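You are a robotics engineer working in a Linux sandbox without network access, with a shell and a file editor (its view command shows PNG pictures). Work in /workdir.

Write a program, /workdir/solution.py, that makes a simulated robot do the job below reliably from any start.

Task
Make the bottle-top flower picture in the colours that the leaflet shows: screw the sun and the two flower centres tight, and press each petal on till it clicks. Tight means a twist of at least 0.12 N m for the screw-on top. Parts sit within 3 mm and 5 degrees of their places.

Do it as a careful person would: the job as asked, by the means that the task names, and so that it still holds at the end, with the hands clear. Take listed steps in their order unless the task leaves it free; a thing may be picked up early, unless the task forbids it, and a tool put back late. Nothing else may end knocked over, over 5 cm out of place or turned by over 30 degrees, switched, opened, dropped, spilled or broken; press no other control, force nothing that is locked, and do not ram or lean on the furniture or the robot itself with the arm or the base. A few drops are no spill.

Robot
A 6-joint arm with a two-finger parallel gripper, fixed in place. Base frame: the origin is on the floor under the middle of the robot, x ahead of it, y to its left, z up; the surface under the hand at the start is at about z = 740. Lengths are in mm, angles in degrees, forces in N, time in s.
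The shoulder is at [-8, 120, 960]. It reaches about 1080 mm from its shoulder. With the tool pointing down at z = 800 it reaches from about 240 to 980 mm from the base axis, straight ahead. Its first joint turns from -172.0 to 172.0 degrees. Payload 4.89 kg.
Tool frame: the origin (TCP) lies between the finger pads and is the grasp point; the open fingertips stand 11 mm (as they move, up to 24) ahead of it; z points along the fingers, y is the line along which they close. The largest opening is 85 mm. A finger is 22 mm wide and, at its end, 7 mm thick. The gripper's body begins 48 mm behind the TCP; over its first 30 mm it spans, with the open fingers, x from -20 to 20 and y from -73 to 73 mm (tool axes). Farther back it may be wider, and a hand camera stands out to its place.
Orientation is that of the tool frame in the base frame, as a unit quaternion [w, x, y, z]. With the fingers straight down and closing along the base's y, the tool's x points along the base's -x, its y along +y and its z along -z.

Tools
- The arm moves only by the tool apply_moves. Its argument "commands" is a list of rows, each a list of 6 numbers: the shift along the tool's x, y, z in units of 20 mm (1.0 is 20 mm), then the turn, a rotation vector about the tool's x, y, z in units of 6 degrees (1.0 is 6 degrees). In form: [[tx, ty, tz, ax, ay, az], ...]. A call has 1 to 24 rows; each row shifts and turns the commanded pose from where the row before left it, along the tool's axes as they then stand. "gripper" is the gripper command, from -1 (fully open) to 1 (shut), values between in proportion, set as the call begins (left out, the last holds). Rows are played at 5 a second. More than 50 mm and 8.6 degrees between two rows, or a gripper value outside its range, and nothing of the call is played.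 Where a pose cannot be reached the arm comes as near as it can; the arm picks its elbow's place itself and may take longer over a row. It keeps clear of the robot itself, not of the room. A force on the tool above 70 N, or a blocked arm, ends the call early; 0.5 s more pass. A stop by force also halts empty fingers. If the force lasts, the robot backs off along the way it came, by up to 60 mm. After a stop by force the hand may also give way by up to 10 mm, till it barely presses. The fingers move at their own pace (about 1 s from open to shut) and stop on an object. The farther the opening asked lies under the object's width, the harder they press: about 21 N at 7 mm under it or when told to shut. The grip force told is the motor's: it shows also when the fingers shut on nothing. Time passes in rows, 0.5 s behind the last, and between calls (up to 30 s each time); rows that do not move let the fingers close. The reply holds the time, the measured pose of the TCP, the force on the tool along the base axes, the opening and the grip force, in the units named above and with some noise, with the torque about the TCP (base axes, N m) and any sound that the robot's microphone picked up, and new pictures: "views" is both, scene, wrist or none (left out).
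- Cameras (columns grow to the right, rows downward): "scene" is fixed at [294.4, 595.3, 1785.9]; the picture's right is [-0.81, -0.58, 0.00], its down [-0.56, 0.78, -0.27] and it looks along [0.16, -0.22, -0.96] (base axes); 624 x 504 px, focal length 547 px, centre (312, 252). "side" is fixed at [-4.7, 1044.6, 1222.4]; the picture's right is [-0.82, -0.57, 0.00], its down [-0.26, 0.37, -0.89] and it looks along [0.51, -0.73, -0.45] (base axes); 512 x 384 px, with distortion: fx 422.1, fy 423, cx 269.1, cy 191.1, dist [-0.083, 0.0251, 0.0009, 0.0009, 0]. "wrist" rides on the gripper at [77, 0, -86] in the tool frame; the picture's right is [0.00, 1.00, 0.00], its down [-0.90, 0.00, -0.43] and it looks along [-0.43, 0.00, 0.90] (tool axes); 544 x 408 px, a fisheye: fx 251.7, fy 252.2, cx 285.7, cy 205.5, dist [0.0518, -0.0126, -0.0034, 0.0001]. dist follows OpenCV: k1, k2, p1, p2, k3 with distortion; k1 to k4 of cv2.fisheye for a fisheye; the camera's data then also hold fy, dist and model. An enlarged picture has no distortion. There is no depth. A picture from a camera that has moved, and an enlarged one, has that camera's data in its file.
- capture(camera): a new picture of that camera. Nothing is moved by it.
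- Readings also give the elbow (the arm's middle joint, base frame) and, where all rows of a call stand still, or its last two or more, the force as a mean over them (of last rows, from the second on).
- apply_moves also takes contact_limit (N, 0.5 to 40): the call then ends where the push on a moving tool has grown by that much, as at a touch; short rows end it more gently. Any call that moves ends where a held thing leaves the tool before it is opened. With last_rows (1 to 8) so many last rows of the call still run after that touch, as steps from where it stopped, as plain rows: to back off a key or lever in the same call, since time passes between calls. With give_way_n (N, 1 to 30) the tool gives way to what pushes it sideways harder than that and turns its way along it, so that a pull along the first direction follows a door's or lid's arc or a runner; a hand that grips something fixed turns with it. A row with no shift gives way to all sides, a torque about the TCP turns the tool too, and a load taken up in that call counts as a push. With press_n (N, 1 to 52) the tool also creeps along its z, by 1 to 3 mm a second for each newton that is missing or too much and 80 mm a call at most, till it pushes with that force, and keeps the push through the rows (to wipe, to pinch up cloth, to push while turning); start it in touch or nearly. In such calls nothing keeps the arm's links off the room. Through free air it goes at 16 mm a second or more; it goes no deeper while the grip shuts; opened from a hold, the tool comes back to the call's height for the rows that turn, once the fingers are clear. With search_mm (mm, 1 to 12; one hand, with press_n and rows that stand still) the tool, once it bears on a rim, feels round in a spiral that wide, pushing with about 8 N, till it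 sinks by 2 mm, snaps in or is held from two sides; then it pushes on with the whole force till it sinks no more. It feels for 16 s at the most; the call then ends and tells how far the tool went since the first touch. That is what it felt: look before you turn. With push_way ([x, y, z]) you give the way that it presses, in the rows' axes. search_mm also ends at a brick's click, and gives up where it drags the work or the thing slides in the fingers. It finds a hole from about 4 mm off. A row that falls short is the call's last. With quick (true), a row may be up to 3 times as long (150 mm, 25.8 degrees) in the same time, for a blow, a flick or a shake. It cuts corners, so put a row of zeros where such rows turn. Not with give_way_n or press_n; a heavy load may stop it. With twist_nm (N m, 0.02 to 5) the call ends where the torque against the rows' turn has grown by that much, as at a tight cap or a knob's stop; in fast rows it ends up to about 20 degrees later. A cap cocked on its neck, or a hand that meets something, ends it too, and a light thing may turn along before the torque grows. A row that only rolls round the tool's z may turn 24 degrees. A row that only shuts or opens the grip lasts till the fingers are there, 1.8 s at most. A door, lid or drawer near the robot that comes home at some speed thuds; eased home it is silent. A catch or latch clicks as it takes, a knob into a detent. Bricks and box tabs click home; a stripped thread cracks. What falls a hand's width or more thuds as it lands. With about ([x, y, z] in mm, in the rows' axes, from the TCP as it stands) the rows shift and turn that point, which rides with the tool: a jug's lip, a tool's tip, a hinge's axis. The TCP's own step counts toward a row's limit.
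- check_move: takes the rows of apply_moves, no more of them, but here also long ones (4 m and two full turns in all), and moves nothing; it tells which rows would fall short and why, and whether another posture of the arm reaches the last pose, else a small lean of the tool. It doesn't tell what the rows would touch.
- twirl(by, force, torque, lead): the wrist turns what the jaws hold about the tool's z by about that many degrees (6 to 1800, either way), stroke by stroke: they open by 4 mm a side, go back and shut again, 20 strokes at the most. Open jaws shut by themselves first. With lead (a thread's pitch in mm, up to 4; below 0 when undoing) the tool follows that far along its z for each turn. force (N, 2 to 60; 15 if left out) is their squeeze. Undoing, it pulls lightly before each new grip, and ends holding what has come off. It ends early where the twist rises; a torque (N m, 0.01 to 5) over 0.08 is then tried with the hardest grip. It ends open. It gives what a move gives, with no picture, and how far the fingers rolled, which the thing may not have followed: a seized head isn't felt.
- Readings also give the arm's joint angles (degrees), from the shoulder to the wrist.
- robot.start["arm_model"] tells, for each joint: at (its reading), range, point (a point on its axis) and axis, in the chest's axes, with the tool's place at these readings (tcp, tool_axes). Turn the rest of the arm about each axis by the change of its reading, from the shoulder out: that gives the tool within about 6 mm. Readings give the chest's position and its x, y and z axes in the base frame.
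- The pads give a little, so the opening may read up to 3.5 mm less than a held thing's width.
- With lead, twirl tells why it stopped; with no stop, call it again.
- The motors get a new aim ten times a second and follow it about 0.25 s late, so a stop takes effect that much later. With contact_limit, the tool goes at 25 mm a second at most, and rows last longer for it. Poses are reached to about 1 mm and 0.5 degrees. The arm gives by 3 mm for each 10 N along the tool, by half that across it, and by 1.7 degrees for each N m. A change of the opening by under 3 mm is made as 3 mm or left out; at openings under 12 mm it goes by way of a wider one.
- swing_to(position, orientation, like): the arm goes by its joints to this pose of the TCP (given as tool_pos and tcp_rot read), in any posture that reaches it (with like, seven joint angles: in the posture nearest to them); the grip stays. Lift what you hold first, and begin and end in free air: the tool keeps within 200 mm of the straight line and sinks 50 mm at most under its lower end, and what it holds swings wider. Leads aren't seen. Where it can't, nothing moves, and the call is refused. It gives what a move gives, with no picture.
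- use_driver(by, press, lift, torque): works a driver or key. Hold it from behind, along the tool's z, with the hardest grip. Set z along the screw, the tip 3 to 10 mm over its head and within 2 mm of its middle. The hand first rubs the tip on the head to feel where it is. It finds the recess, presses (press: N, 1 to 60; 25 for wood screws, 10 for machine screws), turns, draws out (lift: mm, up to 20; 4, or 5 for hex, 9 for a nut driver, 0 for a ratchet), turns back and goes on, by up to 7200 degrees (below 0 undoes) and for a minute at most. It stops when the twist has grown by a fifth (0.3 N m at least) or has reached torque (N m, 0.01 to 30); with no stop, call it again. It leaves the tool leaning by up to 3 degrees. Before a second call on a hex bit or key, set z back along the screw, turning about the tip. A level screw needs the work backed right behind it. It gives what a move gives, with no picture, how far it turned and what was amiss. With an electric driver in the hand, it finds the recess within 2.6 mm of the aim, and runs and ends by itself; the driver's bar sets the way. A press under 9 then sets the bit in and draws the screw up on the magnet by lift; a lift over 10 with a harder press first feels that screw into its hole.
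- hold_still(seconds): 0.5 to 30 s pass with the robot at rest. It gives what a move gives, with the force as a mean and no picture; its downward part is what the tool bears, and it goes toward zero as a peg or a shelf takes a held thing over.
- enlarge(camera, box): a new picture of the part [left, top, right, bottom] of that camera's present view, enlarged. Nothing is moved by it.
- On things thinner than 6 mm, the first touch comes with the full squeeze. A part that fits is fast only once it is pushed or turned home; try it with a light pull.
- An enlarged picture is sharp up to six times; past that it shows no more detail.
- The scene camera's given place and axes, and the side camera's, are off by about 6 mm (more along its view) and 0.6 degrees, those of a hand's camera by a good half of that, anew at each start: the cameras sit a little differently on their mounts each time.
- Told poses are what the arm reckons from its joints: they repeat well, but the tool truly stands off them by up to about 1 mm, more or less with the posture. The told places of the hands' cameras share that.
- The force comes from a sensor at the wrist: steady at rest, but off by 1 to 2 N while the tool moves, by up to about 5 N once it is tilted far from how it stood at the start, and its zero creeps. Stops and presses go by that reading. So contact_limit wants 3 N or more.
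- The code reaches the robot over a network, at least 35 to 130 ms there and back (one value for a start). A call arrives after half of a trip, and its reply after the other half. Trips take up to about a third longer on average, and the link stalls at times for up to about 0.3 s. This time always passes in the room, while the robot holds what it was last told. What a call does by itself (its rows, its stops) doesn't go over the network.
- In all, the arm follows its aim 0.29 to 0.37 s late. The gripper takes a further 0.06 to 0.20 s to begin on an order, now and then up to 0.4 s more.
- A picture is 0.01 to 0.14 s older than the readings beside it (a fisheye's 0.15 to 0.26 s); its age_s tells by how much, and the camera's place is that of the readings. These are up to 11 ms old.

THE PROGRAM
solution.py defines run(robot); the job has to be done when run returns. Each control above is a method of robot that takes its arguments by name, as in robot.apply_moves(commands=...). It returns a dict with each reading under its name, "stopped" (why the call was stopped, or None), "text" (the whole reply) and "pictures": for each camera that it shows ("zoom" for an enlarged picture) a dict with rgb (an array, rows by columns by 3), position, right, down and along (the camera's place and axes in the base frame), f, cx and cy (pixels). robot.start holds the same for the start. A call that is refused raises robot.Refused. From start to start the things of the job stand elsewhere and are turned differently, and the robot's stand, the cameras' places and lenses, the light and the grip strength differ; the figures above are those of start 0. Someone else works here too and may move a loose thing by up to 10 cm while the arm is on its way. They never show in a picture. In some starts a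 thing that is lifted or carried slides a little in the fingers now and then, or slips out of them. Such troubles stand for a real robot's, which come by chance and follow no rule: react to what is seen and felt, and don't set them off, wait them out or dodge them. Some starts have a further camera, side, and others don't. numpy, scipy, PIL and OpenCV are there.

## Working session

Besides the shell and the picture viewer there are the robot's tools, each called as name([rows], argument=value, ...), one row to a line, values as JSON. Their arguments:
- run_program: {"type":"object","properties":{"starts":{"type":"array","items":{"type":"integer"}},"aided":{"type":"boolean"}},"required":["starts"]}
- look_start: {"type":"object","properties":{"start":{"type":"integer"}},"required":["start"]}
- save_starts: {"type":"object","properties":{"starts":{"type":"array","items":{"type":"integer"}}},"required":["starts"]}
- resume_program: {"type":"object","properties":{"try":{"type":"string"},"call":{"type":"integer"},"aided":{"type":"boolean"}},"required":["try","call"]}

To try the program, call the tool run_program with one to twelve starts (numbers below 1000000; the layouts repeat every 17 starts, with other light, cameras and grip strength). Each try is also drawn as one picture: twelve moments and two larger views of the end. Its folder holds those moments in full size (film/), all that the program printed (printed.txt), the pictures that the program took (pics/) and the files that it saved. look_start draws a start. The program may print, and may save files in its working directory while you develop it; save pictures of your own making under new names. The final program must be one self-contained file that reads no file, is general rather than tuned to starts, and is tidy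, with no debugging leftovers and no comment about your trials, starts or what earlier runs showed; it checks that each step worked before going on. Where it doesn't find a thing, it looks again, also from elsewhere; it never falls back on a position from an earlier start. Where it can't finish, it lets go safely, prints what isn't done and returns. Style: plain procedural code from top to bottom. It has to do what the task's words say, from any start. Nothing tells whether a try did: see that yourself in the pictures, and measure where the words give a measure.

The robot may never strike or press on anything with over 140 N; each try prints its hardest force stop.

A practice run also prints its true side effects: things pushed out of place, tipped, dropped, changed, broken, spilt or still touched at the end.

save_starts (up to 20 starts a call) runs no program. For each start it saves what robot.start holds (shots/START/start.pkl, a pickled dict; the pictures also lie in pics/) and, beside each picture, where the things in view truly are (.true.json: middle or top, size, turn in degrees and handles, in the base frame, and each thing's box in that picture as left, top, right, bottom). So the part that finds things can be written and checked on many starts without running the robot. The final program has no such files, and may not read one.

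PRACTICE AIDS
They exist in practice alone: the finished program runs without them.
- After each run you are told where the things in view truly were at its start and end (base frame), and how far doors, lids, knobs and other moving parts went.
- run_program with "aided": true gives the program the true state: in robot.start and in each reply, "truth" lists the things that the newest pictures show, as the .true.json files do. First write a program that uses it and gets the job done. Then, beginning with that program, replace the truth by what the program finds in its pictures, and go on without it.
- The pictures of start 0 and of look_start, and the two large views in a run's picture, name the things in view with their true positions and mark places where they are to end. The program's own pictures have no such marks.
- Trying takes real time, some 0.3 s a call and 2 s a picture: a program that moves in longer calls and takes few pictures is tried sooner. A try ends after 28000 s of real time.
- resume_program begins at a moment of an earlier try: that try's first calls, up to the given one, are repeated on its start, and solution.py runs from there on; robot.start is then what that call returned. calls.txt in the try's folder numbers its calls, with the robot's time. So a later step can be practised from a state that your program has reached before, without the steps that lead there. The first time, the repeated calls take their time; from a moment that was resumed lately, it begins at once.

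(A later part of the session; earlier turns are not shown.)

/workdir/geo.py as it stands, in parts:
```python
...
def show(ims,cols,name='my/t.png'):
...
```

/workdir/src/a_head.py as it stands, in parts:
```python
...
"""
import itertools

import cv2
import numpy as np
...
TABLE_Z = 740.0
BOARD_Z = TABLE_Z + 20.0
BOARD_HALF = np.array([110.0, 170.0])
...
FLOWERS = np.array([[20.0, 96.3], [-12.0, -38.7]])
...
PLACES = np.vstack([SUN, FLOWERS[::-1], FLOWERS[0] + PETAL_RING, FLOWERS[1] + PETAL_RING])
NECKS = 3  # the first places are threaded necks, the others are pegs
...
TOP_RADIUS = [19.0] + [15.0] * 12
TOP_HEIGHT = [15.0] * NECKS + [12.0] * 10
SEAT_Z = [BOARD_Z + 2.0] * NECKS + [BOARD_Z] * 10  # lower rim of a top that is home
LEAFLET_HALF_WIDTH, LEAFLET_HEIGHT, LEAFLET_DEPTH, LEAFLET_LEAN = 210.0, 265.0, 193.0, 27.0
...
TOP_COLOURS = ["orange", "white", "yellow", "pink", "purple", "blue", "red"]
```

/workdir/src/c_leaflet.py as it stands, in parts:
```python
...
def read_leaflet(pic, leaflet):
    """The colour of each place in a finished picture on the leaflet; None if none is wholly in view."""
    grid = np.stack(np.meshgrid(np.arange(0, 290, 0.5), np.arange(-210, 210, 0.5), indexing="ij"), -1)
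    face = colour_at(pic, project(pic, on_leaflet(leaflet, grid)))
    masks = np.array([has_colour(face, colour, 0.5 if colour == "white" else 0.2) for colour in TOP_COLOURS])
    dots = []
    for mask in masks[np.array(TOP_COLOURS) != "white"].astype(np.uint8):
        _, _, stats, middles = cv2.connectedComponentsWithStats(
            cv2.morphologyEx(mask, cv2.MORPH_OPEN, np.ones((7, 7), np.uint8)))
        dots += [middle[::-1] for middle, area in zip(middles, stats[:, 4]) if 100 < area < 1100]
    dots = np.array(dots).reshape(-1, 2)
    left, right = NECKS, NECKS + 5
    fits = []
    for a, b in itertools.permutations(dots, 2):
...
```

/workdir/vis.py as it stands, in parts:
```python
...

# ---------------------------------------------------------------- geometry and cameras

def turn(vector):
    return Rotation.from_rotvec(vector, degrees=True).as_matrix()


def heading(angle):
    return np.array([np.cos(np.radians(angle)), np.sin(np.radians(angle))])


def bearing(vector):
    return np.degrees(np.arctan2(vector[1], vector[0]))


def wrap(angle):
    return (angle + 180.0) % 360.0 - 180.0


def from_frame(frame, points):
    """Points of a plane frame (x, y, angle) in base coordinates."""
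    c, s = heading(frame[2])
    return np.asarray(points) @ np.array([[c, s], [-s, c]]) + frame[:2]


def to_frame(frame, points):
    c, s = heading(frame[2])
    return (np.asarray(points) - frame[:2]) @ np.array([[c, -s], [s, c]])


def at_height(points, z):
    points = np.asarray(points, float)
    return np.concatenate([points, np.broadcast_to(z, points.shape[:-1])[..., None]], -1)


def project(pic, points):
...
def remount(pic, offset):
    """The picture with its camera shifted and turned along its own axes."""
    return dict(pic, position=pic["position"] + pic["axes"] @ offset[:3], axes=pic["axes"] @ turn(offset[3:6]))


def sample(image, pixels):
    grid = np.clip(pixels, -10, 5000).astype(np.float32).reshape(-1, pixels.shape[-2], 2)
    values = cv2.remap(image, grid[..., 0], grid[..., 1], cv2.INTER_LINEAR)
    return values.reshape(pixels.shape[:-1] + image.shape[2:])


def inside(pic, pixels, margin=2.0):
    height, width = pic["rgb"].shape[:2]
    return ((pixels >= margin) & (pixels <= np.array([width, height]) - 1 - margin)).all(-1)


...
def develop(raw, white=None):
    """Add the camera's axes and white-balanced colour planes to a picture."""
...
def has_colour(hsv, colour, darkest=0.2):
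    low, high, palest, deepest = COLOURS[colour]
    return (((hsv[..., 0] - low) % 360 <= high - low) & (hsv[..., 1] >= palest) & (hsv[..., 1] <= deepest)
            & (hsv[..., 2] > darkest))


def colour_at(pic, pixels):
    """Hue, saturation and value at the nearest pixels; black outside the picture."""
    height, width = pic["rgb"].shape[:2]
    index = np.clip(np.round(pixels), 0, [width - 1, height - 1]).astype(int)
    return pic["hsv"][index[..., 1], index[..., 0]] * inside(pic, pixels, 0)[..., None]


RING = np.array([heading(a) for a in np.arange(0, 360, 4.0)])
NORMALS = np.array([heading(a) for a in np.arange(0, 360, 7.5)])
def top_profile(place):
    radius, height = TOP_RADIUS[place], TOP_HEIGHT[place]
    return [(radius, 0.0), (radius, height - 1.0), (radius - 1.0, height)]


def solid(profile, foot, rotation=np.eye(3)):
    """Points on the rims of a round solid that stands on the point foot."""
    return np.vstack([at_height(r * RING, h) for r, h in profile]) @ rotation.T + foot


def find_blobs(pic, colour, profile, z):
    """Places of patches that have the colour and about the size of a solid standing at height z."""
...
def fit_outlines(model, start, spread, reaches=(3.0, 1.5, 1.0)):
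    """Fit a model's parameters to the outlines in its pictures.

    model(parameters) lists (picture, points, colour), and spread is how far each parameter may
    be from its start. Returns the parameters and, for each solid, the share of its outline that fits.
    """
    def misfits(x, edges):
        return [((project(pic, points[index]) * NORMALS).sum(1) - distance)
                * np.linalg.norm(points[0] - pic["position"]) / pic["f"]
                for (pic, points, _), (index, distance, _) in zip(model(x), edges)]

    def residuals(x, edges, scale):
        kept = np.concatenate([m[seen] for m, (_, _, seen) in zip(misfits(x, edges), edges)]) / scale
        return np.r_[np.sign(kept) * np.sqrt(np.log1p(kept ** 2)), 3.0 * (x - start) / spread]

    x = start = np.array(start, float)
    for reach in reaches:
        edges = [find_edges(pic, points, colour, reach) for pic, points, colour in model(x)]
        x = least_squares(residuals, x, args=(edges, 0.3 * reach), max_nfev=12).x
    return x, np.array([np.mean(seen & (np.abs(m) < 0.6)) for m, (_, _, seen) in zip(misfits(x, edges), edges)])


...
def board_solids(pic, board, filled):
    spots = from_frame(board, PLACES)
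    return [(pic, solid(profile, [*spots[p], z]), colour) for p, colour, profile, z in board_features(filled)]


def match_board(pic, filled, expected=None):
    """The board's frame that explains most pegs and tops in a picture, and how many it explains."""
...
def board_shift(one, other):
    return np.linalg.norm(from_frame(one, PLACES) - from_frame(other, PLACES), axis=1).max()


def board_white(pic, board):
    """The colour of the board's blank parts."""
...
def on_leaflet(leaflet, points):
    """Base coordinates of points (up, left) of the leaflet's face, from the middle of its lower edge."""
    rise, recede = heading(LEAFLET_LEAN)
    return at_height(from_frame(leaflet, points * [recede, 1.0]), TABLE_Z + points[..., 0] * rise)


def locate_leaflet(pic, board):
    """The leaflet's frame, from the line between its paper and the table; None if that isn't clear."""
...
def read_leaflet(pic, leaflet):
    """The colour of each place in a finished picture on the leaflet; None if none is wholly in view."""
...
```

```bash
cd /workdir && cat > src/d_arm.py <<'E'


# ---------------------------------------------------------------- the arm
# A pose is (x, y, z, yaw, pitch) of the tool. At pitch 0 the fingers point down; they always
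# close along a level line.

def rotation_of(poses):
    return Rotation.from_euler("ZY", np.asarray(poses)[..., 3:] + [0.0, 180.0], degrees=True).as_matrix()


def backed_off(poses, distance):
    """The poses drawn back along the fingers."""
    return np.concatenate([poses[..., :3] - distance * rotation_of(poses)[..., 2], poses[..., 3:]], -1)


def base_angle(poses):
    out = (backed_off(poses, TOOL_LENGTH)[..., :3] - SHOULDER).T
    return bearing(out) - np.degrees(np.arcsin(np.minimum(WRIST_ASIDE / np.hypot(out[0], out[1]), 1.0)))


def unwound(pose):
    """The pose with its yaw counted the way that the last joint can turn."""
    pose = np.array(pose, float)
    pose[3] = base_angle(pose) + wrap(pose[3] - base_angle(pose))
    return pose


def clearance(job, poses):
    """Room that hand and wrist have at each pose; far below zero where the arm can't take it."""
    axes = rotation_of(poses)
    left = at_height(heading(base_angle(poses) + 90.0).T, 0.0)
    link = np.cross(axes[..., 2], left)
    link /= np.linalg.norm(link, axis=1, keepdims=True)
    roll = bearing([-(link * axes[..., 0]).sum(1), (link * axes[..., 1]).sum(1)])
    joint = backed_off(poses, TOOL_LENGTH)[:, :3] - WRIST_LINK * link
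    forearm = joint - WRIST_ASIDE * left
    reach = np.linalg.norm(forearm - SHOULDER, axis=1)
    wrist = np.stack([joint, (joint + forearm) / 2, forearm - 20 * left, 0.88 * forearm + 0.12 * SHOULDER], 1)
    hand = poses[:, None, :3] + np.einsum("nij,kj->nki", axes, HAND[:, :3])
    points, radii = np.concatenate([hand, wrist], 1), np.r_[HAND[:, 3], [55.0] * 4]
    height = points[..., 2] - TABLE_Z
    room = [(height - radii - 16.0)[:, FINGER_BALLS:],
            np.linalg.norm(hand[..., :2] - SHOULDER[:2], axis=2) - HAND[:, 3] - BASE_RADIUS]
    if job.board is not None:
        beside = (np.abs(to_frame(job.board, points[..., :2])) - BOARD_HALF).max(2)
        room.append((np.maximum(beside, height - 37.0) - radii)[:, FINGER_BALLS:])
    if job.leaflet is not None:
        ahead, aside = to_frame(job.leaflet, points[..., :2]).transpose(2, 0, 1)
        rise, recede = heading(LEAFLET_LEAN)
        gaps = np.array([np.maximum(height * recede - ahead * rise, height - LEAFLET_HEIGHT),
                         np.abs(aside) - LEAFLET_HALF_WIDTH])
        room.append(np.hypot(*np.maximum(gaps, 0.0)) + np.minimum(gaps.max(0), 0.0) - radii)
        room.append(LEAFLET_DEPTH + 40.0 - ahead - radii)
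    possible = (reach > ARM_REACH[0]) & (reach < ARM_REACH[1]) & (np.abs(roll) < ROLL_LIMIT)
    return np.where(possible, np.concatenate(room, 1).min(1), -1000.0)


def line(start, goal, step=40.0):
    """Poses along the straight way to a goal, one for each row."""
    count = max(np.linalg.norm(goal[:3] - start[:3]) / step, np.abs(goal[3:] - start[3:]).sum() / 7.5, 1.0)
    return np.linspace(start, goal, int(np.ceil(count)) + 1)[1:]


def ways_out(job, pose):
    """The pose, and poses that lie higher or nearer the robot, where there is more room."""
    inward = [-heading(bearing(pose[:2] - SHOULDER[:2]))]
    if job.leaflet is not None:
        inward.append(-heading(job.leaflet[2]))
    shifts = [(0, 0, up) for up in (0, 80, 230)]
    shifts += [(*(far * way), up) for way in inward for far in (70, 150, 260) for up in (0, 80)]
    if job.board is not None:
        shifts.append((*(from_frame(job.board, (-60.0, 0.0)) - pose[:2]), 40))
    return [unwound(pose + [*shift, 0, 0]) for shift in shifts]


def find_route(job, start, goal):
    """The shortest of some simple ways between two poses that keeps clear of everything."""
    needed = min(15.0, clearance(job, np.array([start, goal])).min() - 1.5)
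    routes = [[start, a, b, goal] for a in ways_out(job, start) for b in ways_out(job, goal)]
    routes.sort(key=lambda stops: np.linalg.norm(np.diff(stops, axis=0)[:, :3], axis=1).sum())
    for stops in routes:
        legs = [(a, b) for a, b in zip(stops, stops[1:]) if np.abs(a - b).max() > 1e-6] or [(start, goal)]
        if clearance(job, np.vstack([line(a, b, 12.0) for a, b in legs])).min() >= max(needed, -100.0):
            return np.vstack([line(a, b) for a, b in legs])
    raise Setback("no clear way for the arm")


def plan_grip(job, foot, place, obstacles, pitches):
    """The pose with most room in which the fingers hold a top that stands on the point foot."""
    angles = np.array(list(itertools.product(np.arange(-180.0, 180.0, 3.0), pitches)))
    poses = np.c_[np.zeros((len(angles), 3)), angles]
    axes, lean = rotation_of(poses), np.abs(angles[:, 1])
    edge = axes[..., 0] * np.sign(axes[:, 2, :1])
    tips = foot + edge * [1, 1, 0] * np.minimum(lean / 5.0, 9.0)[:, None]
    tips[:, 2] += np.where(lean > 0, 2.0 + FINGER_HALF_WIDTH * edge[:, 2], TIP_RISE[place])
    poses[:, :3] = tips - FINGER_LENGTH * axes[..., 2]
    room = np.min([clearance(job, backed_off(poses, far)) for far in (0.0, 30.0, APPROACH)], axis=0)
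    gap = np.full(len(poses), 99.0)
    if len(obstacles):
        along = np.abs(heading(angles[:, 0]).T @ (obstacles - foot[:2]).T)
        across = np.abs(heading(angles[:, 0] + 90.0).T @ (obstacles - foot[:2]).T)
        gap = np.maximum(along - FINGER_HALF_WIDTH - 12.0 * np.tan(np.radians(lean))[:, None],
                         across - TOP_RADIUS[place] - PLAY - FINGER_THICKNESS).min(1)
    score = (np.minimum(room, 25.0) + 3.0 * np.minimum(room, 8.0) + 4.0 * np.minimum(gap, 6.0)
             - 0.5 * lean - 15.0 * (lean > 0) - 0.02 * np.abs(wrap(angles[:, 0] - job.pose[3]))
             - 0.04 * np.abs(wrap(angles[:, 0] - base_angle(poses))))
    if room[score.argmax()] < -10.0:
        raise Setback("the top is out of reach")
    return unwound(poses[score.argmax()])


# ---------------------------------------------------------------- moving and looking

def note(job, reply):
    """Take in a reply's readings."""
    w, x, y, z = reply["tcp_rot"]
    job.position, job.rotation = np.array(reply["tool_pos"]), Rotation.from_quat([x, y, z, w]).as_matrix()
    job.width = reply["grip_width"]
    job.snapped |= "snap" in str(reply.get("heard"))
    trace(job, reply)  # DEV


def measured_pose(job):
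    yaw = bearing(job.rotation[:, 1]) - 90.0
    pitch = bearing([-job.rotation[2, 2], -job.rotation[:2, 2] @ heading(yaw)])
    return unwound([*job.position, yaw, pitch])


def take_over(job):
    """Count the next rows from where the tool stands."""
    job.aim, job.pose = (job.position, job.rotation), measured_pose(job)


def play(job, path, **options):
    """Move through some poses. Returns why the arm stopped early, or None."""
    rows, (position, rotation) = [], job.aim
    for pose, axes in zip(path, rotation_of(path)):
        spin = Rotation.from_matrix(rotation.T @ axes).as_rotvec(degrees=True)
        rows.append([*((pose[:3] - position) @ rotation / 20.0).tolist(), *(spin / 6.0).tolist()])
        position, rotation = pose[:3], axes
    rows.append(STILL)
    for first in range(0, len(rows), 24):
        reply = job.robot.apply_moves(commands=rows[first:first + 24], **options)
        note(job, reply)
        if reply["stopped"]:
            take_over(job)
            return reply["stopped"]
    if np.linalg.norm(job.position - position) > 5.0:
        take_over(job)
        return "the arm fell short"
    # The readings scatter round the commanded pose, so they correct it a little at a time.
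    spin = Rotation.from_matrix(rotation.T @ job.rotation).as_rotvec(degrees=True)
    job.aim, job.pose = (position + 0.3 * (job.position - position), rotation @ turn(0.3 * spin)), path[-1]
    return None


def jaws(opening):
    return float(np.clip(1.0 - 2.0 * opening / 85.0, -1.0, 1.0))


def set_jaws(job, opening):
    note(job, job.robot.apply_moves(commands=[STILL], gripper=jaws(opening)))


def travel(job, goal, **options):
    """Go to a pose through free air."""
    stopped = play(job, find_route(job, job.pose, unwound(goal)), **options)
    if stopped:
        raise Setback(stopped)


def feel_to(job, goal, limit=4.0):
    """Go straight to a pose, slowly. Returns whether the tool met something on the way."""
    stopped = play(job, line(job.pose, goal, 5.0), contact_limit=limit)
    if stopped and "force" not in stopped:
        raise Setback(stopped)
    return bool(stopped)


def withdraw(job, distance):
    """Draw the tool back along the fingers."""
    stopped = play(job, line(job.pose, backed_off(job.pose, distance), 20.0))
    if stopped:
        raise Setback(stopped)


def wide_view(job):
    return remount(develop(job.robot.capture(camera="wrist")["pictures"]["wrist"], job.white), job.mount)


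def scene_view(job):
    return develop(job.robot.capture(camera="scene")["pictures"]["scene"], job.scene_white)


def close_up(job, points):
    """An enlarged picture of the hand camera that takes in some points."""
    pixels = project(job.lens, (points - job.position) @ job.rotation)
    size = np.array(job.lens["rgb"].shape[1::-1])
    half = np.clip(np.ptp(pixels, axis=0).max() / 2, 45.0, size.min() / 2 - 1)
    middle = np.clip((pixels.min(0) + pixels.max(0)) / 2, half, size - half)
    reply = job.robot.enlarge(camera="wrist", box=np.r_[middle - half, middle + half].astype(int).tolist())
    return remount(develop(reply["pictures"]["zoom"], job.white), job.mount)


def disc(middle, radius, z):
    return at_height(middle + radius * RING, z)


def lookout(job, spot, yaw, height=1060.0):
    """A pose high up from which the hand camera sees a spot of the table, leaning out if need be."""
    for pitch in (0.0, -10.0, -20.0, -30.0):
        back = (height - TABLE_Z) * np.tan(np.radians(-pitch))
        pose = unwound([*(spot - back * heading(yaw)), height, yaw, pitch])
        if clearance(job, pose[None])[0] > 15.0:
            return pose
    return None
E
cat > src/e_job.py <<'E'


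# ---------------------------------------------------------------- getting to know the table

def find_board(job):
    """Find the board with the fixed camera, or else by looking round with the hand camera."""
    spots = [SHOULDER[:2] + far * heading(angle) for far in (520.0, 720.0) for angle in (0, 35, 70, -35, -70)]
    for spot in [None] + spots:
        pose = None if spot is None else lookout(job, spot, bearing(spot - SHOULDER[:2]), 1100.0)
        if pose is not None:
            travel(job, pose)
        frame, count = max((match_board(view(job), job.filled) for view in (scene_view, wide_view)),
                           key=lambda match: match[1])
        if count >= 7:
            job.board = frame
            return
    raise Setback("the board is nowhere to be seen")


def overview(job):
    """Look down on the board and its surroundings. Returns the picture."""
    pose = lookout(job, from_frame(job.board, (70.0, 0.0)), job.board[2])
    if pose is not None:
        travel(job, pose, **({} if job.held else {"gripper": jaws(0.0)}))
    pic = wide_view(job)
    frame, count = match_board(pic, job.filled, job.board)
    if count < 7:
        find_board(job)
        raise Setback("the board isn't where it was")
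    job.board = frame
    return pic


def flower_view(job, flower, yaw):
    """The pose from which a flower is seen beside what the fingers hold."""
    return np.array([*(from_frame(job.board, FLOWERS[flower]) + 45.0 * heading(yaw)), VIEW_Z, yaw, 0.0])


def calibrate(job):
    """Measure how the hand camera truly sits, from pictures of the pegs."""
    travel(job, [*from_frame(job.board, (20.0, 28.0)), 920.0, job.board[2], 0.0], gripper=jaws(85.0))
    pic = close_up(job, disc(from_frame(job.board, FLOWERS.mean(0)), 135.0, BOARD_Z))
    frame, count = match_board(pic, job.filled, job.board)
    if count < 7:
        raise Setback("the board isn't where it was")
    job.board, job.white = frame, board_white(pic, frame)
    pics = [develop(pic, job.white)]
    for flower, yaw in ((0, 70.0), (1, -70.0), (1, 0.0)):
        travel(job, flower_view(job, flower, job.board[2] + yaw))
        pics.append(close_up(job, disc(from_frame(job.board, FLOWERS[flower]), 68.0, BOARD_Z)))
    fit, shares = fit_outlines(
        lambda x: [s for pic in pics for s in board_solids(remount(pic, x[3:]), x[:3], job.filled)],
        [*frame, 0, 0, 0, 0, 0, 0], np.array([20, 20, 5, 3, 3, 6, 0.4, 0.4, 0.4]), (8.0, 5.0, 2.5, 1.0, 1.0))
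    fitting = (shares.reshape(len(pics), -1) > 0.55).sum(1)
    trace(job, "calibrate", fit, fitting)  # DEV
    if fitting.min() < 4:
        raise Setback("the pictures of the pegs don't agree")
    job.board, job.mount = fit[:3], fit[3:]


def find_leaflet(job):
    """Find where the leaflet stands, and note the loose tops that are in view."""
    for shift in ((70.0, 0.0), (110.0, 120.0), (110.0, -120.0), (-30.0, 0.0)):
        pose = lookout(job, from_frame(job.board, shift), job.board[2])
        if pose is None:
            continue
        travel(job, pose, gripper=jaws(0.0))
        pic = wide_view(job)
        spot_tops(job, pic)
        job.leaflet = locate_leaflet(pic, job.board)
        trace(job, "leaflet", job.leaflet)  # DEV
        if job.leaflet is not None:
            return
    raise Setback("the leaflet is nowhere to be seen")


def read_colours(job):
    """Read the finished picture on the leaflet."""
    for up, left in ((60.0, -130.0), (60.0, 0.0), (60.0, 130.0), (180.0, -100.0), (180.0, 100.0)):
        travel(job, [*from_frame(job.leaflet, (-100.0, left)), 810.0 + up, job.leaflet[2], -40.0])
        pic = close_up(job, on_leaflet(job.leaflet, np.array([up, left]) + 105.0 * RING))
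        job.colours = read_leaflet(pic, job.leaflet)
        if job.colours:
            print("The leaflet shows:", ", ".join(job.colours))
            return
    raise Setback("the leaflet can't be read")


def prepare(job):
    if job.board is None:
        find_board(job)
    overview(job)
    if not job.mount.any():
        calibrate(job)
    find_leaflet(job)
    read_colours(job)


# ---------------------------------------------------------------- finding and taking tops

def on_board(job, spot, margin=0.0):
    return (np.abs(to_frame(job.board, spot)) < BOARD_HALF + margin).all(-1)


def loose_tops(job, pic, colour, place):
    """Feet of the things in a picture that look like loose tops of a colour."""
    profile = top_profile(place)
    feet = [np.array([*spot, TABLE_Z]) for spot in find_blobs(pic, colour, profile, TABLE_Z)
            if not on_board(job, spot)
            and has_colour(colour_at(pic, project(pic, disc(spot, 30.0, TABLE_Z))), "table", 0.1).mean() > 0.35]
    fixed = from_frame(job.board, PLACES[list(job.filled)])
    feet += [np.array([*spot, BOARD_Z]) for spot in find_blobs(pic, colour, profile, BOARD_Z)
             if on_board(job, spot) and (np.linalg.norm(fixed - spot, axis=1) > 20.0).all()]
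    return feet


def forget(job, colour, spot):
    job.loose = [(c, foot) for c, foot in job.loose if c != colour or np.linalg.norm(foot[:2] - spot[:2]) > 28.0]


def spot_tops(job, pic, board_too=True):
    """Note the loose tops in a picture."""
    for colour in TOP_COLOURS:
        for place in (0, NECKS):
            for foot in loose_tops(job, pic, colour, place):
                if board_too or foot[2] == TABLE_Z:
                    forget(job, colour, foot)
                    job.loose.append((colour, foot))


def search_top(job, place):
    """Roughly where a top for a place lies. Looks again, from ever more sides, while none is known."""
    colour = job.colours[place]
    for look in range(len(SURVEY) + 3):
        feet = [foot for c, foot in job.loose if c == colour
                and all(c != other or np.linalg.norm(foot - spot) > 25.0 for other, spot in job.refused)]
        if feet:
            return min(feet, key=lambda foot: np.linalg.norm(foot[:2] - job.board[:2]))
        if look == 0:
            spot_tops(job, wide_view(job))
        elif look == 1:
            spot_tops(job, scene_view(job), board_too=False)
        elif look - 2 < len(SURVEY):
            spot = from_frame(job.board, SURVEY[look - 2])
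            pose = lookout(job, spot, bearing(spot - SHOULDER[:2]))
            if pose is not None:
                travel(job, pose, gripper=jaws(85.0))
                spot_tops(job, wide_view(job))
    job.refused = []
    raise Setback(f"no loose {colour} top is to be seen")


def measure_top(pic, foot, colour, place, reaches):
    """The foot of a top, from its outline; None if the outline isn't that of a top lying flat."""
    fit, shares = fit_outlines(lambda x: [(pic, solid(top_profile(place), [*x, foot[2]]), colour)],
                               foot[:2], 20.0, reaches)
    trace(None, "top", colour, fit, fit - foot[:2], shares)  # DEV
    return np.array([*fit, foot[2]]) if shares[0] > 0.6 else None


def board_obstacles(job, foot):
    """Points on the rims of the places near a top on the board."""
    spots = from_frame(job.board, PLACES)
    return np.vstack([spot + radius * NORMALS for spot, radius in zip(spots, TOP_RADIUS)
                      if np.linalg.norm(spot - foot[:2]) > 8.0])


def table_obstacles(pic, foot, place):
    """Points round a top where the picture doesn't show bare table."""
    spots = foot[:2] + np.vstack([r * RING for r in np.arange(TOP_RADIUS[place] + 3, TOP_RADIUS[place] + 26, 2.0)])
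    pixels = project(pic, at_height(spots, TABLE_Z))
    own = project(pic, solid([(r + 2.5, h) for r, h in top_profile(place)], foot))
    beside = ((pixels @ NORMALS.T) > (own @ NORMALS.T).max(0)).any(1)
    bare = cv2.medianBlur(has_colour(pic["hsv"], "table", 0.08).astype(np.uint8), 13)
    return spots[beside & inside(pic, pixels) & (sample(bare, pixels) == 0)]


def take_top(job, place):
    """Pick up a top for a place."""
    colour, opening = job.colours[place], 2 * (TOP_RADIUS[place] + PLAY)
    rough = search_top(job, place)
    forget(job, colour, rough)
    job.refused.append((colour, rough))
    grip = plan_grip(job, rough, place, [], PITCHES)
    travel(job, backed_off(grip, APPROACH), gripper=jaws(opening))
    pic = close_up(job, disc(rough[:2], 62.0, rough[2]))
    feet = sorted(loose_tops(job, pic, colour, place), key=lambda foot: np.linalg.norm(foot - rough))
    foot = measure_top(pic, feet[0], colour, place, (5.0, 2.5, 1.0)) if feet else None
    if foot is None:
        raise Setback(f"no {colour} top lies where one seemed to be")
    job.refused.pop()
    job.loose.append((colour, rough))
    forget(job, colour, foot)

    obstacles = table_obstacles(pic, foot, place) if foot[2] == TABLE_Z else board_obstacles(job, foot)
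    grip = plan_grip(job, foot, place, obstacles, PITCHES)
    trace(job, "grip", grip, len(obstacles), clearance(job, grip[None]))  # DEV
    travel(job, backed_off(grip, APPROACH))
    if feel_to(job, backed_off(grip, 24.0)):
        raise Setback("something is in the fingers' way")
    near = measure_top(close_up(job, disc(foot[:2], 32.0, foot[2] + 6.0)), foot, colour, place, (3.0, 1.5, 1.0))
    if near is None:
        raise Setback(f"the {colour} top has been moved")
    grip[:3] += near - foot + job.pose[:3] - job.position
    if feel_to(job, grip) and np.linalg.norm(job.position - grip[:3]) > 2.5:
        raise Setback("something is in the fingers' way")
    set_jaws(job, 0.0)
    if abs(job.width - 2 * TOP_RADIUS[place]) > 2.5:
        set_jaws(job, max(opening, job.width + 2 * PLAY))
        raise Setback(f"the fingers missed the {colour} top")
    job.held = SimpleNamespace(place=place, colour=colour, foot=(near - job.position) @ job.rotation,
                               pitch=grip[4])
    withdraw(job, APPROACH)


def free_spot(job):
    """A bare spot of the table near the board where the hand can work upright."""
    grid = from_frame(job.board, list(itertools.product(range(-260, 61, 20), range(-320, 321, 20))))
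    grid = grid[~on_board(job, grid, 45.0)]
    poses = np.c_[grid, np.full(len(grid), TABLE_Z + 27.0), bearing((grid - SHOULDER[:2]).T), np.zeros(len(grid))]
    grid = grid[(clearance(job, poses) > 25.0) & (np.linalg.norm(grid - SHOULDER[:2], axis=1) < 820.0)]
    for view in (scene_view, wide_view, overview):
        pic = view(job)
        patches = at_height(grid[:, None] + np.vstack([r * NORMALS for r in range(5, 61, 8)]), TABLE_Z)
        spots = grid[has_colour(colour_at(pic, project(pic, patches)), "table", 0.1).mean(1) > 0.98]
        if len(spots):
            return spots[np.argsort(np.linalg.norm(spots - job.position[:2], axis=1))]
    raise Setback("no bare spot on the table")


def put_down(job):
    """Set the held top down on a bare spot of the table, to take it afresh."""
    held = job.held
    yaws = job.pose[3] + np.array([0.0, 20.0, -20.0, 45.0, -45.0, 90.0, -90.0, 135.0, -135.0])
    for spot, yaw in itertools.product(free_spot(job), yaws):
        pose = np.array([0.0, 0.0, 0.0, yaw, held.pitch])
        pose[:3] = [*spot, TABLE_Z] - rotation_of(pose) @ held.foot
        if clearance(job, np.array([pose, backed_off(pose, APPROACH), pose + [0, 0, 60, 0, 0]])).min() > 5.0:
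            break
    else:
        raise Setback("no room to set the top down")
    travel(job, pose + [0, 0, 60, 0, 0])
    feel_to(job, job.pose - [0, 0, 66, 0, 0], 3.0)
    set_jaws(job, job.width + 2 * PLAY)
    job.held = None
    job.loose.append((held.colour, np.array([*spot, TABLE_Z])))
    withdraw(job, APPROACH)


# ---------------------------------------------------------------- fitting tops

def refit_board(job, pic):
    """Bring the board's frame up to date from a close picture of a flower. Returns whether that worked."""
    for start in (job.board, None):
        if start is None:
            start, count = match_board(pic, job.filled, job.board)
            if count < 4 or board_shift(start, job.board) > 25.0:
                return False
        fit, shares = fit_outlines(lambda x: board_solids(pic, x, job.filled), start, np.array([10.0, 10.0, 1.0]),
                                   (4.0, 2.0, 1.0))
        trace(job, "board", fit - job.board, np.round(shares, 1))  # DEV
        if np.sum(shares > 0.55) >= 4:
            job.board = fit
            return True
    return False


def measure_hold(job, pic):
    """Where the held top's foot is in the tool's frame; None if it has slid in the fingers."""
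    held = job.held
    axes = job.rotation @ np.diag([1.0, -1.0, -1.0])

    def model(x):
        foot = job.position + job.rotation @ [x[0], x[1], held.foot[2]]
        return [(pic, solid(top_profile(held.place), foot, axes), held.colour)]

    fit, shares = fit_outlines(model, [held.foot[0], 0.0], np.array([3.0, 0.5]), (2.5, 1.2, 0.8))
    trace(job, "hold", held.foot, fit, shares)  # DEV
    if shares[0] < 0.5 or abs(fit[0] - held.foot[0]) > 1.3:
        return None
    return np.array([*fit, held.foot[2]])


def seat_top(job, place):
    """Lower the held top onto its peg or neck. Returns the height of its lower rim there."""
    foot = np.array([*from_frame(job.board, PLACES[place]), SEAT_Z[place]])
    yaw = plan_grip(job, foot, place, board_obstacles(job, foot), [0.0])[3]
    flower = np.linalg.norm(FLOWERS - PLACES[place], axis=1).argmin()
    travel(job, flower_view(job, flower, yaw))
    pic = close_up(job, np.vstack([disc(from_frame(job.board, FLOWERS[flower]), 64.0, BOARD_Z),
                                   disc(job.position[:2], 26.0, job.position[2] - 12.0)]))
    hold = measure_hold(job, pic)
    if hold is None:
        raise Setback("the top has slid in the fingers")
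    if not refit_board(job, pic):
        overview(job)
        raise Setback("the board has been moved")
    pose = np.array([0.0, 0.0, 0.0, job.pose[3], 0.0])
    pose[:3] = [*from_frame(job.board, PLACES[place]), BOARD_Z + 24.0] - rotation_of(pose) @ hold
    travel(job, pose)
    pose[:2] += from_frame(job.board, PLACES[place]) - (job.position + job.rotation @ hold)[:2]
    pose[2] -= 27.0
    feel_to(job, pose, 4.0)
    rim = (job.position + job.rotation @ hold)[2]
    trace(job, "rim", rim, (job.position + job.rotation @ hold)[:2] - from_frame(job.board, PLACES[place]))  # DEV
    if place >= NECKS and rim > BOARD_Z + 3.5:
        feel_to(job, pose, 10.0)
        rim = (job.position + job.rotation @ hold)[2]
        trace(job, "rim again", rim)  # DEV
    return rim


def touch_top(job, place):
    """Let go of a seated top and rest the shut fingertips on it. Returns the height of its face."""
    spot = from_frame(job.board, PLACES[place])
    set_jaws(job, 2 * (TOP_RADIUS[place] + PLAY))
    job.held = None
    withdraw(job, BOARD_Z + 52.0 - job.position[2])
    set_jaws(job, 0.0)
    feel_to(job, np.array([*spot, BOARD_Z + 30.0, job.pose[3], 0.0]))
    return job.position[2] - FINGER_LENGTH


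def screw_on(job, place):
    """Screw the held top onto its neck till it is tight."""
    rim = seat_top(job, place)
    if not BOARD_Z + 3.5 < rim < BOARD_Z + 10.0:
        raise Setback("the top didn't go onto its neck")
    for _ in range(2):
        reply = job.robot.twirl(by=900, force=15, torque=TIGHT, lead=3.0)
        note(job, reply)
        take_over(job)
        tight = "torque" in str(reply["stopped"])
        if tight:
            break
    face = touch_top(job, place)
    trace(job, "face", face)  # DEV
    withdraw(job, 40.0)
    if not tight or face > SEAT_Z[place] + TOP_HEIGHT[place] + 2.2:
        raise Setback("the top didn't screw down")


def press_on(job, place):
    """Put the held petal on its peg and press it till it clicks."""
    job.snapped = False
    if seat_top(job, place) > BOARD_Z + 4.0:
        raise Setback("the petal didn't go onto its peg")
    face = touch_top(job, place)
    trace(job, "face", face)  # DEV
    for force in (16, 24, 32, 42, 52):
        if not job.snapped:
            note(job, job.robot.apply_moves(commands=[STILL] * 5, press_n=force))
    note(job, job.robot.apply_moves(commands=[STILL] * 5, press_n=1))
    take_over(job)
    withdraw(job, 40.0)
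    if not job.snapped:
        raise Setback("the petal didn't click")


def recover(job):
    """After a setback: get the hand into free air, and empty."""
    if job.held and job.width < 10.0:
        job.held = None
    if job.position[2] < VIEW_Z - 10.0:
        withdraw(job, min(APPROACH, VIEW_Z - job.position[2]))
    if job.held:
        put_down(job)


def persist(job, step, tries, *arguments):
    """Do a step, and begin it anew after each setback. Returns whether it got done."""
    for attempt in range(tries):
        try:
            if attempt:
                recover(job)
            step(job, *arguments)
            return True
        except (Setback, job.robot.Refused) as trouble:
            print("Setback:", trouble)
    return False


def fill_place(job, place):
    take_top(job, place)
    if job.held.pitch:
        put_down(job)
        take_top(job, place)
    (screw_on if place < NECKS else press_on)(job, place)
    job.filled[place] = job.colours[place]


def run(robot):
    job = SimpleNamespace(robot=robot, board=None, leaflet=None, colours=None, white=None, scene_white=None,
                          mount=np.zeros(6), filled={}, loose=[], refused=[], held=None, snapped=False)
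    note(job, robot.start)
    take_over(job)
    lens = develop(robot.start["pictures"]["wrist"])
    job.lens = dict(lens, position=(lens["position"] - job.position) @ job.rotation,
                    axes=job.rotation.T @ lens["axes"])
    if not persist(job, prepare, 4):
        print("Not done: no top is fitted.")
        return
    for place in range(len(PLACES)):
        trace(job, "== place", place)  # DEV
        persist(job, fill_place, 8, place)
    persist(job, overview, 2)
    print("filled", job.filled)
E
python3 - <<'E'
s=open('/workdir/src/a_head.py').read()
s=s.replace("import itertools\n","import itertools\nfrom types import SimpleNamespace\n")
s=s.replace('''

# ---------------------------------------------------------------- geometry and cameras
''','''
# The arm. HAND lists balls (x, y, z, radius) in the tool's frame that enclose fingers, body and camera.
SHOULDER = np.array([60.0, 0.0, 960.0])
ARM_REACH, ROLL_LIMIT, BASE_RADIUS = (150.0, 812.0), 166.0, 100.0
WRIST_ASIDE, WRIST_LINK, TOOL_LENGTH = 134.0, 100.0, 242.0
FINGER_LENGTH, FINGER_HALF_WIDTH, FINGER_THICKNESS = 24.0, 11.0, 8.0
FINGER_BALLS = 10
HAND = np.array([(0, side * y, z, r) for side in (1, -1)
                 for y, z, r in ((20, 12, 14), (24, -10, 15), (37, -29, 17), (45, -51, 17), (53, -73, 17))]
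                + [(0, 0, -60, 30), (0, 0, -100, 40), (0, 0, -140, 42), (0, 0, -180, 42), (0, 0, -242, 52),
                   (0, 0, -275, 50), (84, 0, -100, 27), (55, 0, -130, 25), (-36, 0, -120, 24)], float)
STILL = [0.0] * 6

# The way of working.
PITCHES = np.arange(-60.0, 61.0, 3.0)  # leans of the tool that are tried for a grip
TIP_RISE = [7.0] * NECKS + [3.0] * 10  # how far a held top stands out under the fingertips
PLAY = 5.0  # room between an open finger and its top
APPROACH = 80.0
VIEW_Z = BOARD_Z + 75.0
TIGHT = 0.2  # N m
SURVEY = [(0, 0), (0, 300), (0, -300), (-180, 0), (230, 330), (230, -330), (-200, 330), (-200, -330),
          (50, 520), (50, -520)]  # spots, in the board's frame, over which lost tops are looked for


class Setback(Exception):
    """A step didn't go as planned and has to be begun anew."""


def trace(job, *things):  # DEV
    np.set_printoptions(precision=2, suppress=True, linewidth=220)  # DEV
    if isinstance(things[0], dict):  # DEV
        r = things[0]  # DEV
        if r["stopped"] or r.get("heard"):  # DEV
            print("   .", r["time_s"], r["tool_pos"], r["force"], r["grip_width"], r.get("fingers rolled", ""), r.get("heard", ""), str(r["stopped"])[:150].replace("the force on the tool changed by as much as was asked; the commanded pose now lies on the row's line, as far along as the tool got", "touch"))  # DEV
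    else:  # DEV
        print("  ", *[np.round(t, 2) if isinstance(t, float) else t for t in things])  # DEV


# ---------------------------------------------------------------- geometry and cameras
''')
open('/workdir/src/a_head.py','w').write(s)
s=open('/workdir/src/b_vision.py').read()
s=s.replace("np.abs(m) < 0.6","np.abs(m) < 0.7")
open('/workdir/src/b_vision.py','w').write(s)
E
cat > build.sh <<'E'
#!/bin/bash
cd /workdir
cat src/a_head.py src/b_vision.py src/c_leaflet.py src/d_arm.py src/e_job.py > vis.py
if [ "$1" = final ]; then grep -v '# DEV' vis.py | python3 -c "import sys,re; sys.stdout.write(re.sub(r'\n{4,}','\n\n\n',sys.stdin.read()))" > solution.py; else cp vis.py solution.py; fi
python3 -m pyflakes solution.py 2>/dev/null || python3 -c "import ast;ast.parse(open('solution.py').read())"
E
chmod +x build.sh; ./build.sh; wc -l solution.py
```

```text
969 solution.py
```

run_program(starts=[1])

```text
start 1: the program crashed; ended at 0 s after 0 calls; force stops 0; side effects: none; picture: runs/011_start1/film.png
truly, at the start (base frame, mm): screw-on top middle [638.0, 517.0, 747.0], turned -101.0 degrees; screw-on top middle [503.0, 93.0, 747.0], turned -1.0 degrees; screw-on top middle [848.0, 52.0, 747.0], turned 93.0 degrees; press-on top middle [540.0, 188.0, 746.0], turned 87.0 degrees; press-on top middle [633.0, -79.0, 746.0], turned -165.0 degrees; press-on top middle [749.0, 509.0, 746.0], turned 72.0 degrees; press-on top middle [714.0, 572.0, 746.0], turned -118.0 degrees; press-on top middle [792.0, -42.0, 746.0], turned -120.0 degrees; press-on top middle [484.0, 442.0, 746.0], turned -161.0 degrees; press-on top middle [476.0, -54.0, 746.0], turned -140.0 degrees; press-on top middle [907.0, -43.0, 746.0], turned 34.0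 degrees; press-on top middle [521.0, 322.0, 746.0], turned 115.0 degrees; press-on top middle [807.0, 462.0, 746.0], turned -60.0 degrees; picture board middle [698.0, 250.0, 757.0], turned -90.0 degrees
truly, at the end (base frame, mm): screw-on top middle [638.0, 517.0, 747.0], turned -101.0 degrees; screw-on top middle [503.0, 93.0, 747.0], turned -1.0 degrees; screw-on top middle [848.0, 52.0, 747.0], turned 93.0 degrees; press-on top middle [540.0, 188.0, 746.0], turned 87.0 degrees; press-on top middle [633.0, -79.0, 746.0], turned -165.0 degrees; press-on top middle [749.0, 509.0, 746.0], turned 72.0 degrees; press-on top middle [714.0, 572.0, 746.0], turned -118.0 degrees; press-on top middle [792.0, -42.0, 746.0], turned -120.0 degrees; press-on top middle [484.0, 442.0, 746.0], turned -161.0 degrees; press-on top middle [476.0, -54.0, 746.0], turned -140.0 degrees; press-on top middle [907.0, -43.0, 746.0], turned 34.0 degrees; press-on top middle [521.0, 322.0, 746.0], turned 115.0 degrees; press-on top middle [807.0, 462.0, 746.0], turned -60.0 degrees; picture board middle [698.0, 250.0, 757.0], turned -90.0 degrees
Traceback (most recent call last):
  File "solution.py", line 957, in run
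    note(job, robot.start)
    ~~~~^^^^^^^^^^^^^^^^^^
  File "solution.py", line 466, in note
    trace(job, reply)  # DEV
    ^^^^^
NameError: name 'trace' is not defined. Did you mean: 'travel'? Or did you forget to import 'trace'?
```

```bash
cd /workdir && tail -3 src/a_head.py && cat >> src/a_head.py <<'E'

# The arm. HAND lists balls (x, y, z, radius) in the tool's frame that enclose fingers, body and camera.
SHOULDER = np.array([60.0, 0.0, 960.0])
ARM_REACH, ROLL_LIMIT, BASE_RADIUS = (150.0, 812.0), 166.0, 100.0
WRIST_ASIDE, WRIST_LINK, TOOL_LENGTH = 134.0, 100.0, 242.0
FINGER_LENGTH, FINGER_HALF_WIDTH, FINGER_THICKNESS = 24.0, 11.0, 8.0
FINGER_BALLS = 10
HAND = np.array([(0, side * y, z, r) for side in (1, -1)
                 for y, z, r in ((20, 12, 14), (24, -10, 15), (37, -29, 17), (45, -51, 17), (53, -73, 17))]
                + [(0, 0, -60, 30), (0, 0, -100, 40), (0, 0, -140, 42), (0, 0, -180, 42), (0, 0, -242, 52),
                   (0, 0, -275, 50), (84, 0, -100, 27), (55, 0, -130, 25), (-36, 0, -120, 24)], float)
STILL = [0.0] * 6

# The way of working.
PITCHES = np.arange(-60.0, 61.0, 3.0)  # leans of the tool that are tried for a grip
TIP_RISE = [7.0] * NECKS + [3.0] * 10  # how far a held top stands out under the fingertips
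PLAY = 5.0  # room between an open finger and its top
APPROACH = 80.0
VIEW_Z = BOARD_Z + 75.0
TIGHT = 0.2  # N m
SURVEY = [(0, 0), (0, 300), (0, -300), (-180, 0), (230, 330), (230, -330), (-200, 330), (-200, -330),
          (50, 520), (50, -520)]  # spots, in the board's frame, over which lost tops are looked for


class Setback(Exception):
    """A step didn't go as planned and has to be begun anew."""


def trace(job, *things):  # DEV
    np.set_printoptions(precision=2, suppress=True, linewidth=220)  # DEV
    if isinstance(things[0], dict):  # DEV
        r = things[0]  # DEV
        if r["stopped"] or r.get("heard"):  # DEV
            print("   .", r["time_s"], r["tool_pos"], r["force"], r["grip_width"], r.get("fingers rolled", ""), r.get("heard", ""), str(r["stopped"]).replace("the force on the tool changed by as much as was asked; the commanded pose now lies on the row's line, as far along as the tool got", "touch")[:200], file=LOG, flush=True)  # DEV
    else:  # DEV
        print("  ", *[np.round(t, 2) if isinstance(t, float) else t for t in things], file=LOG, flush=True)  # DEV
LOG = open("trace.txt", "w")  # DEV
E
sed -i 's/            print("Setback:", trouble)/            print("Setback:", trouble)\n            trace(job, "SETBACK", trouble, job.pose)  # DEV/' src/e_job.py; ./build.sh; python3 -c "import solution"; rm -f trace.txt
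```

```text
    "white": (0, 360, 0.0, 0.13), "wood": (23, 40, 0.26, 0.63), "table": (125, 168, 0.17, 0.48),
}
TOP_COLOURS = ["orange", "white", "yellow", "pink", "purple", "blue", "red"]
```

run_program(starts=[1])

```text
start 1: the program ran to its end; ended at 75 s after 66 calls; force stops 0; side effects: none; picture: runs/012_start1/film.png
truly, at the start (base frame, mm): screw-on top middle [638.0, 517.0, 747.0], turned -101.0 degrees; screw-on top middle [503.0, 93.0, 747.0], turned -1.0 degrees; screw-on top middle [848.0, 52.0, 747.0], turned 93.0 degrees; press-on top middle [540.0, 188.0, 746.0], turned 87.0 degrees; press-on top middle [633.0, -79.0, 746.0], turned -165.0 degrees; press-on top middle [749.0, 509.0, 746.0], turned 72.0 degrees; press-on top middle [714.0, 572.0, 746.0], turned -118.0 degrees; press-on top middle [792.0, -42.0, 746.0], turned -120.0 degrees; press-on top middle [484.0, 442.0, 746.0], turned -161.0 degrees; press-on top middle [476.0, -54.0, 746.0], turned -140.0 degrees; press-on top middle [907.0, -43.0, 746.0], turned 34.0 degrees; press-on top middle [521.0, 322.0, 746.0], turned 115.0 degrees; press-on top middle [807.0, 462.0, 746.0], turned -60.0 degrees; picture board middle [698.0, 250.0, 757.0], turned -90.0 degrees
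truly, at the end (base frame, mm): screw-on top middle [638.0, 517.0, 747.0], turned -101.0 degrees; screw-on top middle [503.0, 93.0, 747.0], turned -1.0 degrees; screw-on top middle [848.0, 52.0, 747.0], turned 93.0 degrees; press-on top middle [540.0, 188.0, 746.0], turned 87.0 degrees; press-on top middle [633.0, -79.0, 746.0], turned -165.0 degrees; press-on top middle [749.0, 509.0, 746.0], turned 72.0 degrees; press-on top middle [714.0, 572.0, 746.0], turned -118.0 degrees; press-on top middle [792.0, -42.0, 746.0], turned -120.0 degrees; press-on top middle [484.0, 442.0, 746.0], turned -161.0 degrees; press-on top middle [476.0, -54.0, 746.0], turned -140.0 degrees; press-on top middle [907.0, -43.0, 746.0], turned 34.0 degrees; press-on top middle [521.0, 322.0, 746.0], turned 115.0 degrees; press-on top middle [807.0, 462.0, 746.0], turned -60.0 degrees; flower picture leaflet middle [971.0, 309.0, 873.0], turned -92.0 degrees; picture board middle [698.0, 250.0, 757.0], turned -90.0 degrees; spindle gear middle [628.0, 660.0, 769.0], turned -90.0 degrees
Setback: the leaflet can't be read
Setback: the leaflet can't be read
Setback: the leaflet can't be read
Setback: the leaflet can't be read
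Not done: no top is fitted.
```

```bash
cd /workdir && head -8 runs/012_start1/trace.txt; ls runs/012_start1/pics | head -30; python3 - <<'E'
from geo import *
import glob
fs=sorted(glob.glob('runs/012_start1/pics/*.png'))
ims=[cv2.imread(f)[...,::-1] for f in fs if 'side' not in f and 'scene' not in f][2:11]
show([cv2.resize(i,None,fx=.8,fy=.8) for i in ims[1:]],4)
E
```

```text
   calibrate [697.18 249.64   0.1   -1.34   2.51  -1.07   0.15   0.04  -0.33] [10  5  5  5]
   leaflet [872.07 313.94  -1.7 ]
   SETBACK the leaflet can't be read [775.09 416.86 990.    -1.7  -40.  ]
   leaflet [873.05 313.75  -2.14]
   SETBACK the leaflet can't be read [776.85 417.42 990.    -2.14 -40.  ]
   leaflet [873.63 312.7   -1.18]
   SETBACK the leaflet can't be read [775.71 414.74 990.    -1.18 -40.  ]
   leaflet [873.1  314.09  -2.18]
000_scene.json
000_scene.png
000_side.json
000_side.png
000_wrist.json
000_wrist.png
001_scene.json
001_scene.png
002_wrist.json
002_wrist.png
004_wrist.json
004_wrist.png
006_zoom.json
006_zoom.png
009_zoom.json
009_zoom.png
011_zoom.json
011_zoom.png
014_zoom.json
014_zoom.png
016_wrist.json
016_wrist.png
019_zoom.json
019_zoom.png
021_zoom.json
021_zoom.png
023_zoom.json
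023_zoom.png
026_zoom.json
026_zoom.png
```

View /workdir/my/t.png

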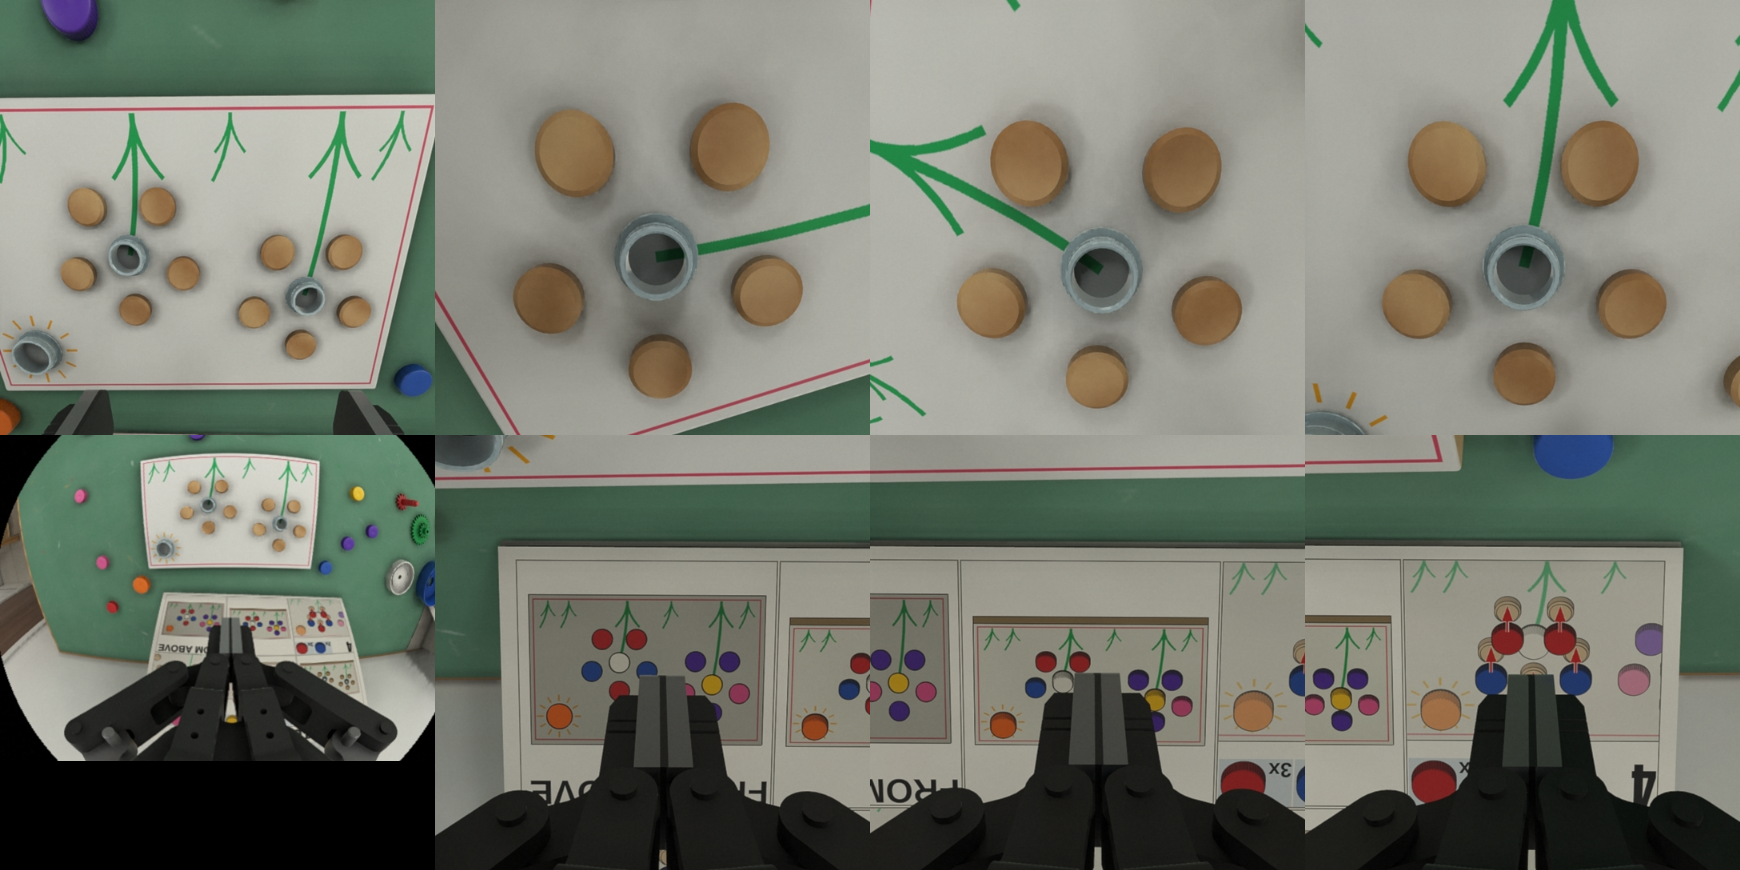

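```bash
cd /workdir && python3 - <<'E'
s=open('src/e_job.py').read()
s=s.replace("travel(job, [*from_frame(job.leaflet, (-100.0, left)), 810.0 + up, job.leaflet[2], -40.0])",
"travel(job, [*from_frame(job.leaflet, (-95.0, left)), 825.0 + up, job.leaflet[2], -48.0], gripper=jaws(85.0))")
open('src/e_job.py','w').write(s)
s=open('src/c_leaflet.py').read()
s=s.replace('''    masks = np.array([has_colour(face, colour, 0.5 if colour == "white" else 0.2) for colour in TOP_COLOURS])
''','''    paper = np.median(np.r_[face[has_colour(face, "white", 0.3), 2], 1.0])
    masks = np.array([has_colour(face, colour, paper * (0.75 if colour == "white" else 0.2))
                      for colour in TOP_COLOURS])
''')
open('src/c_leaflet.py','w').write(s)
E
./build.sh
```

```text
(no output)
```

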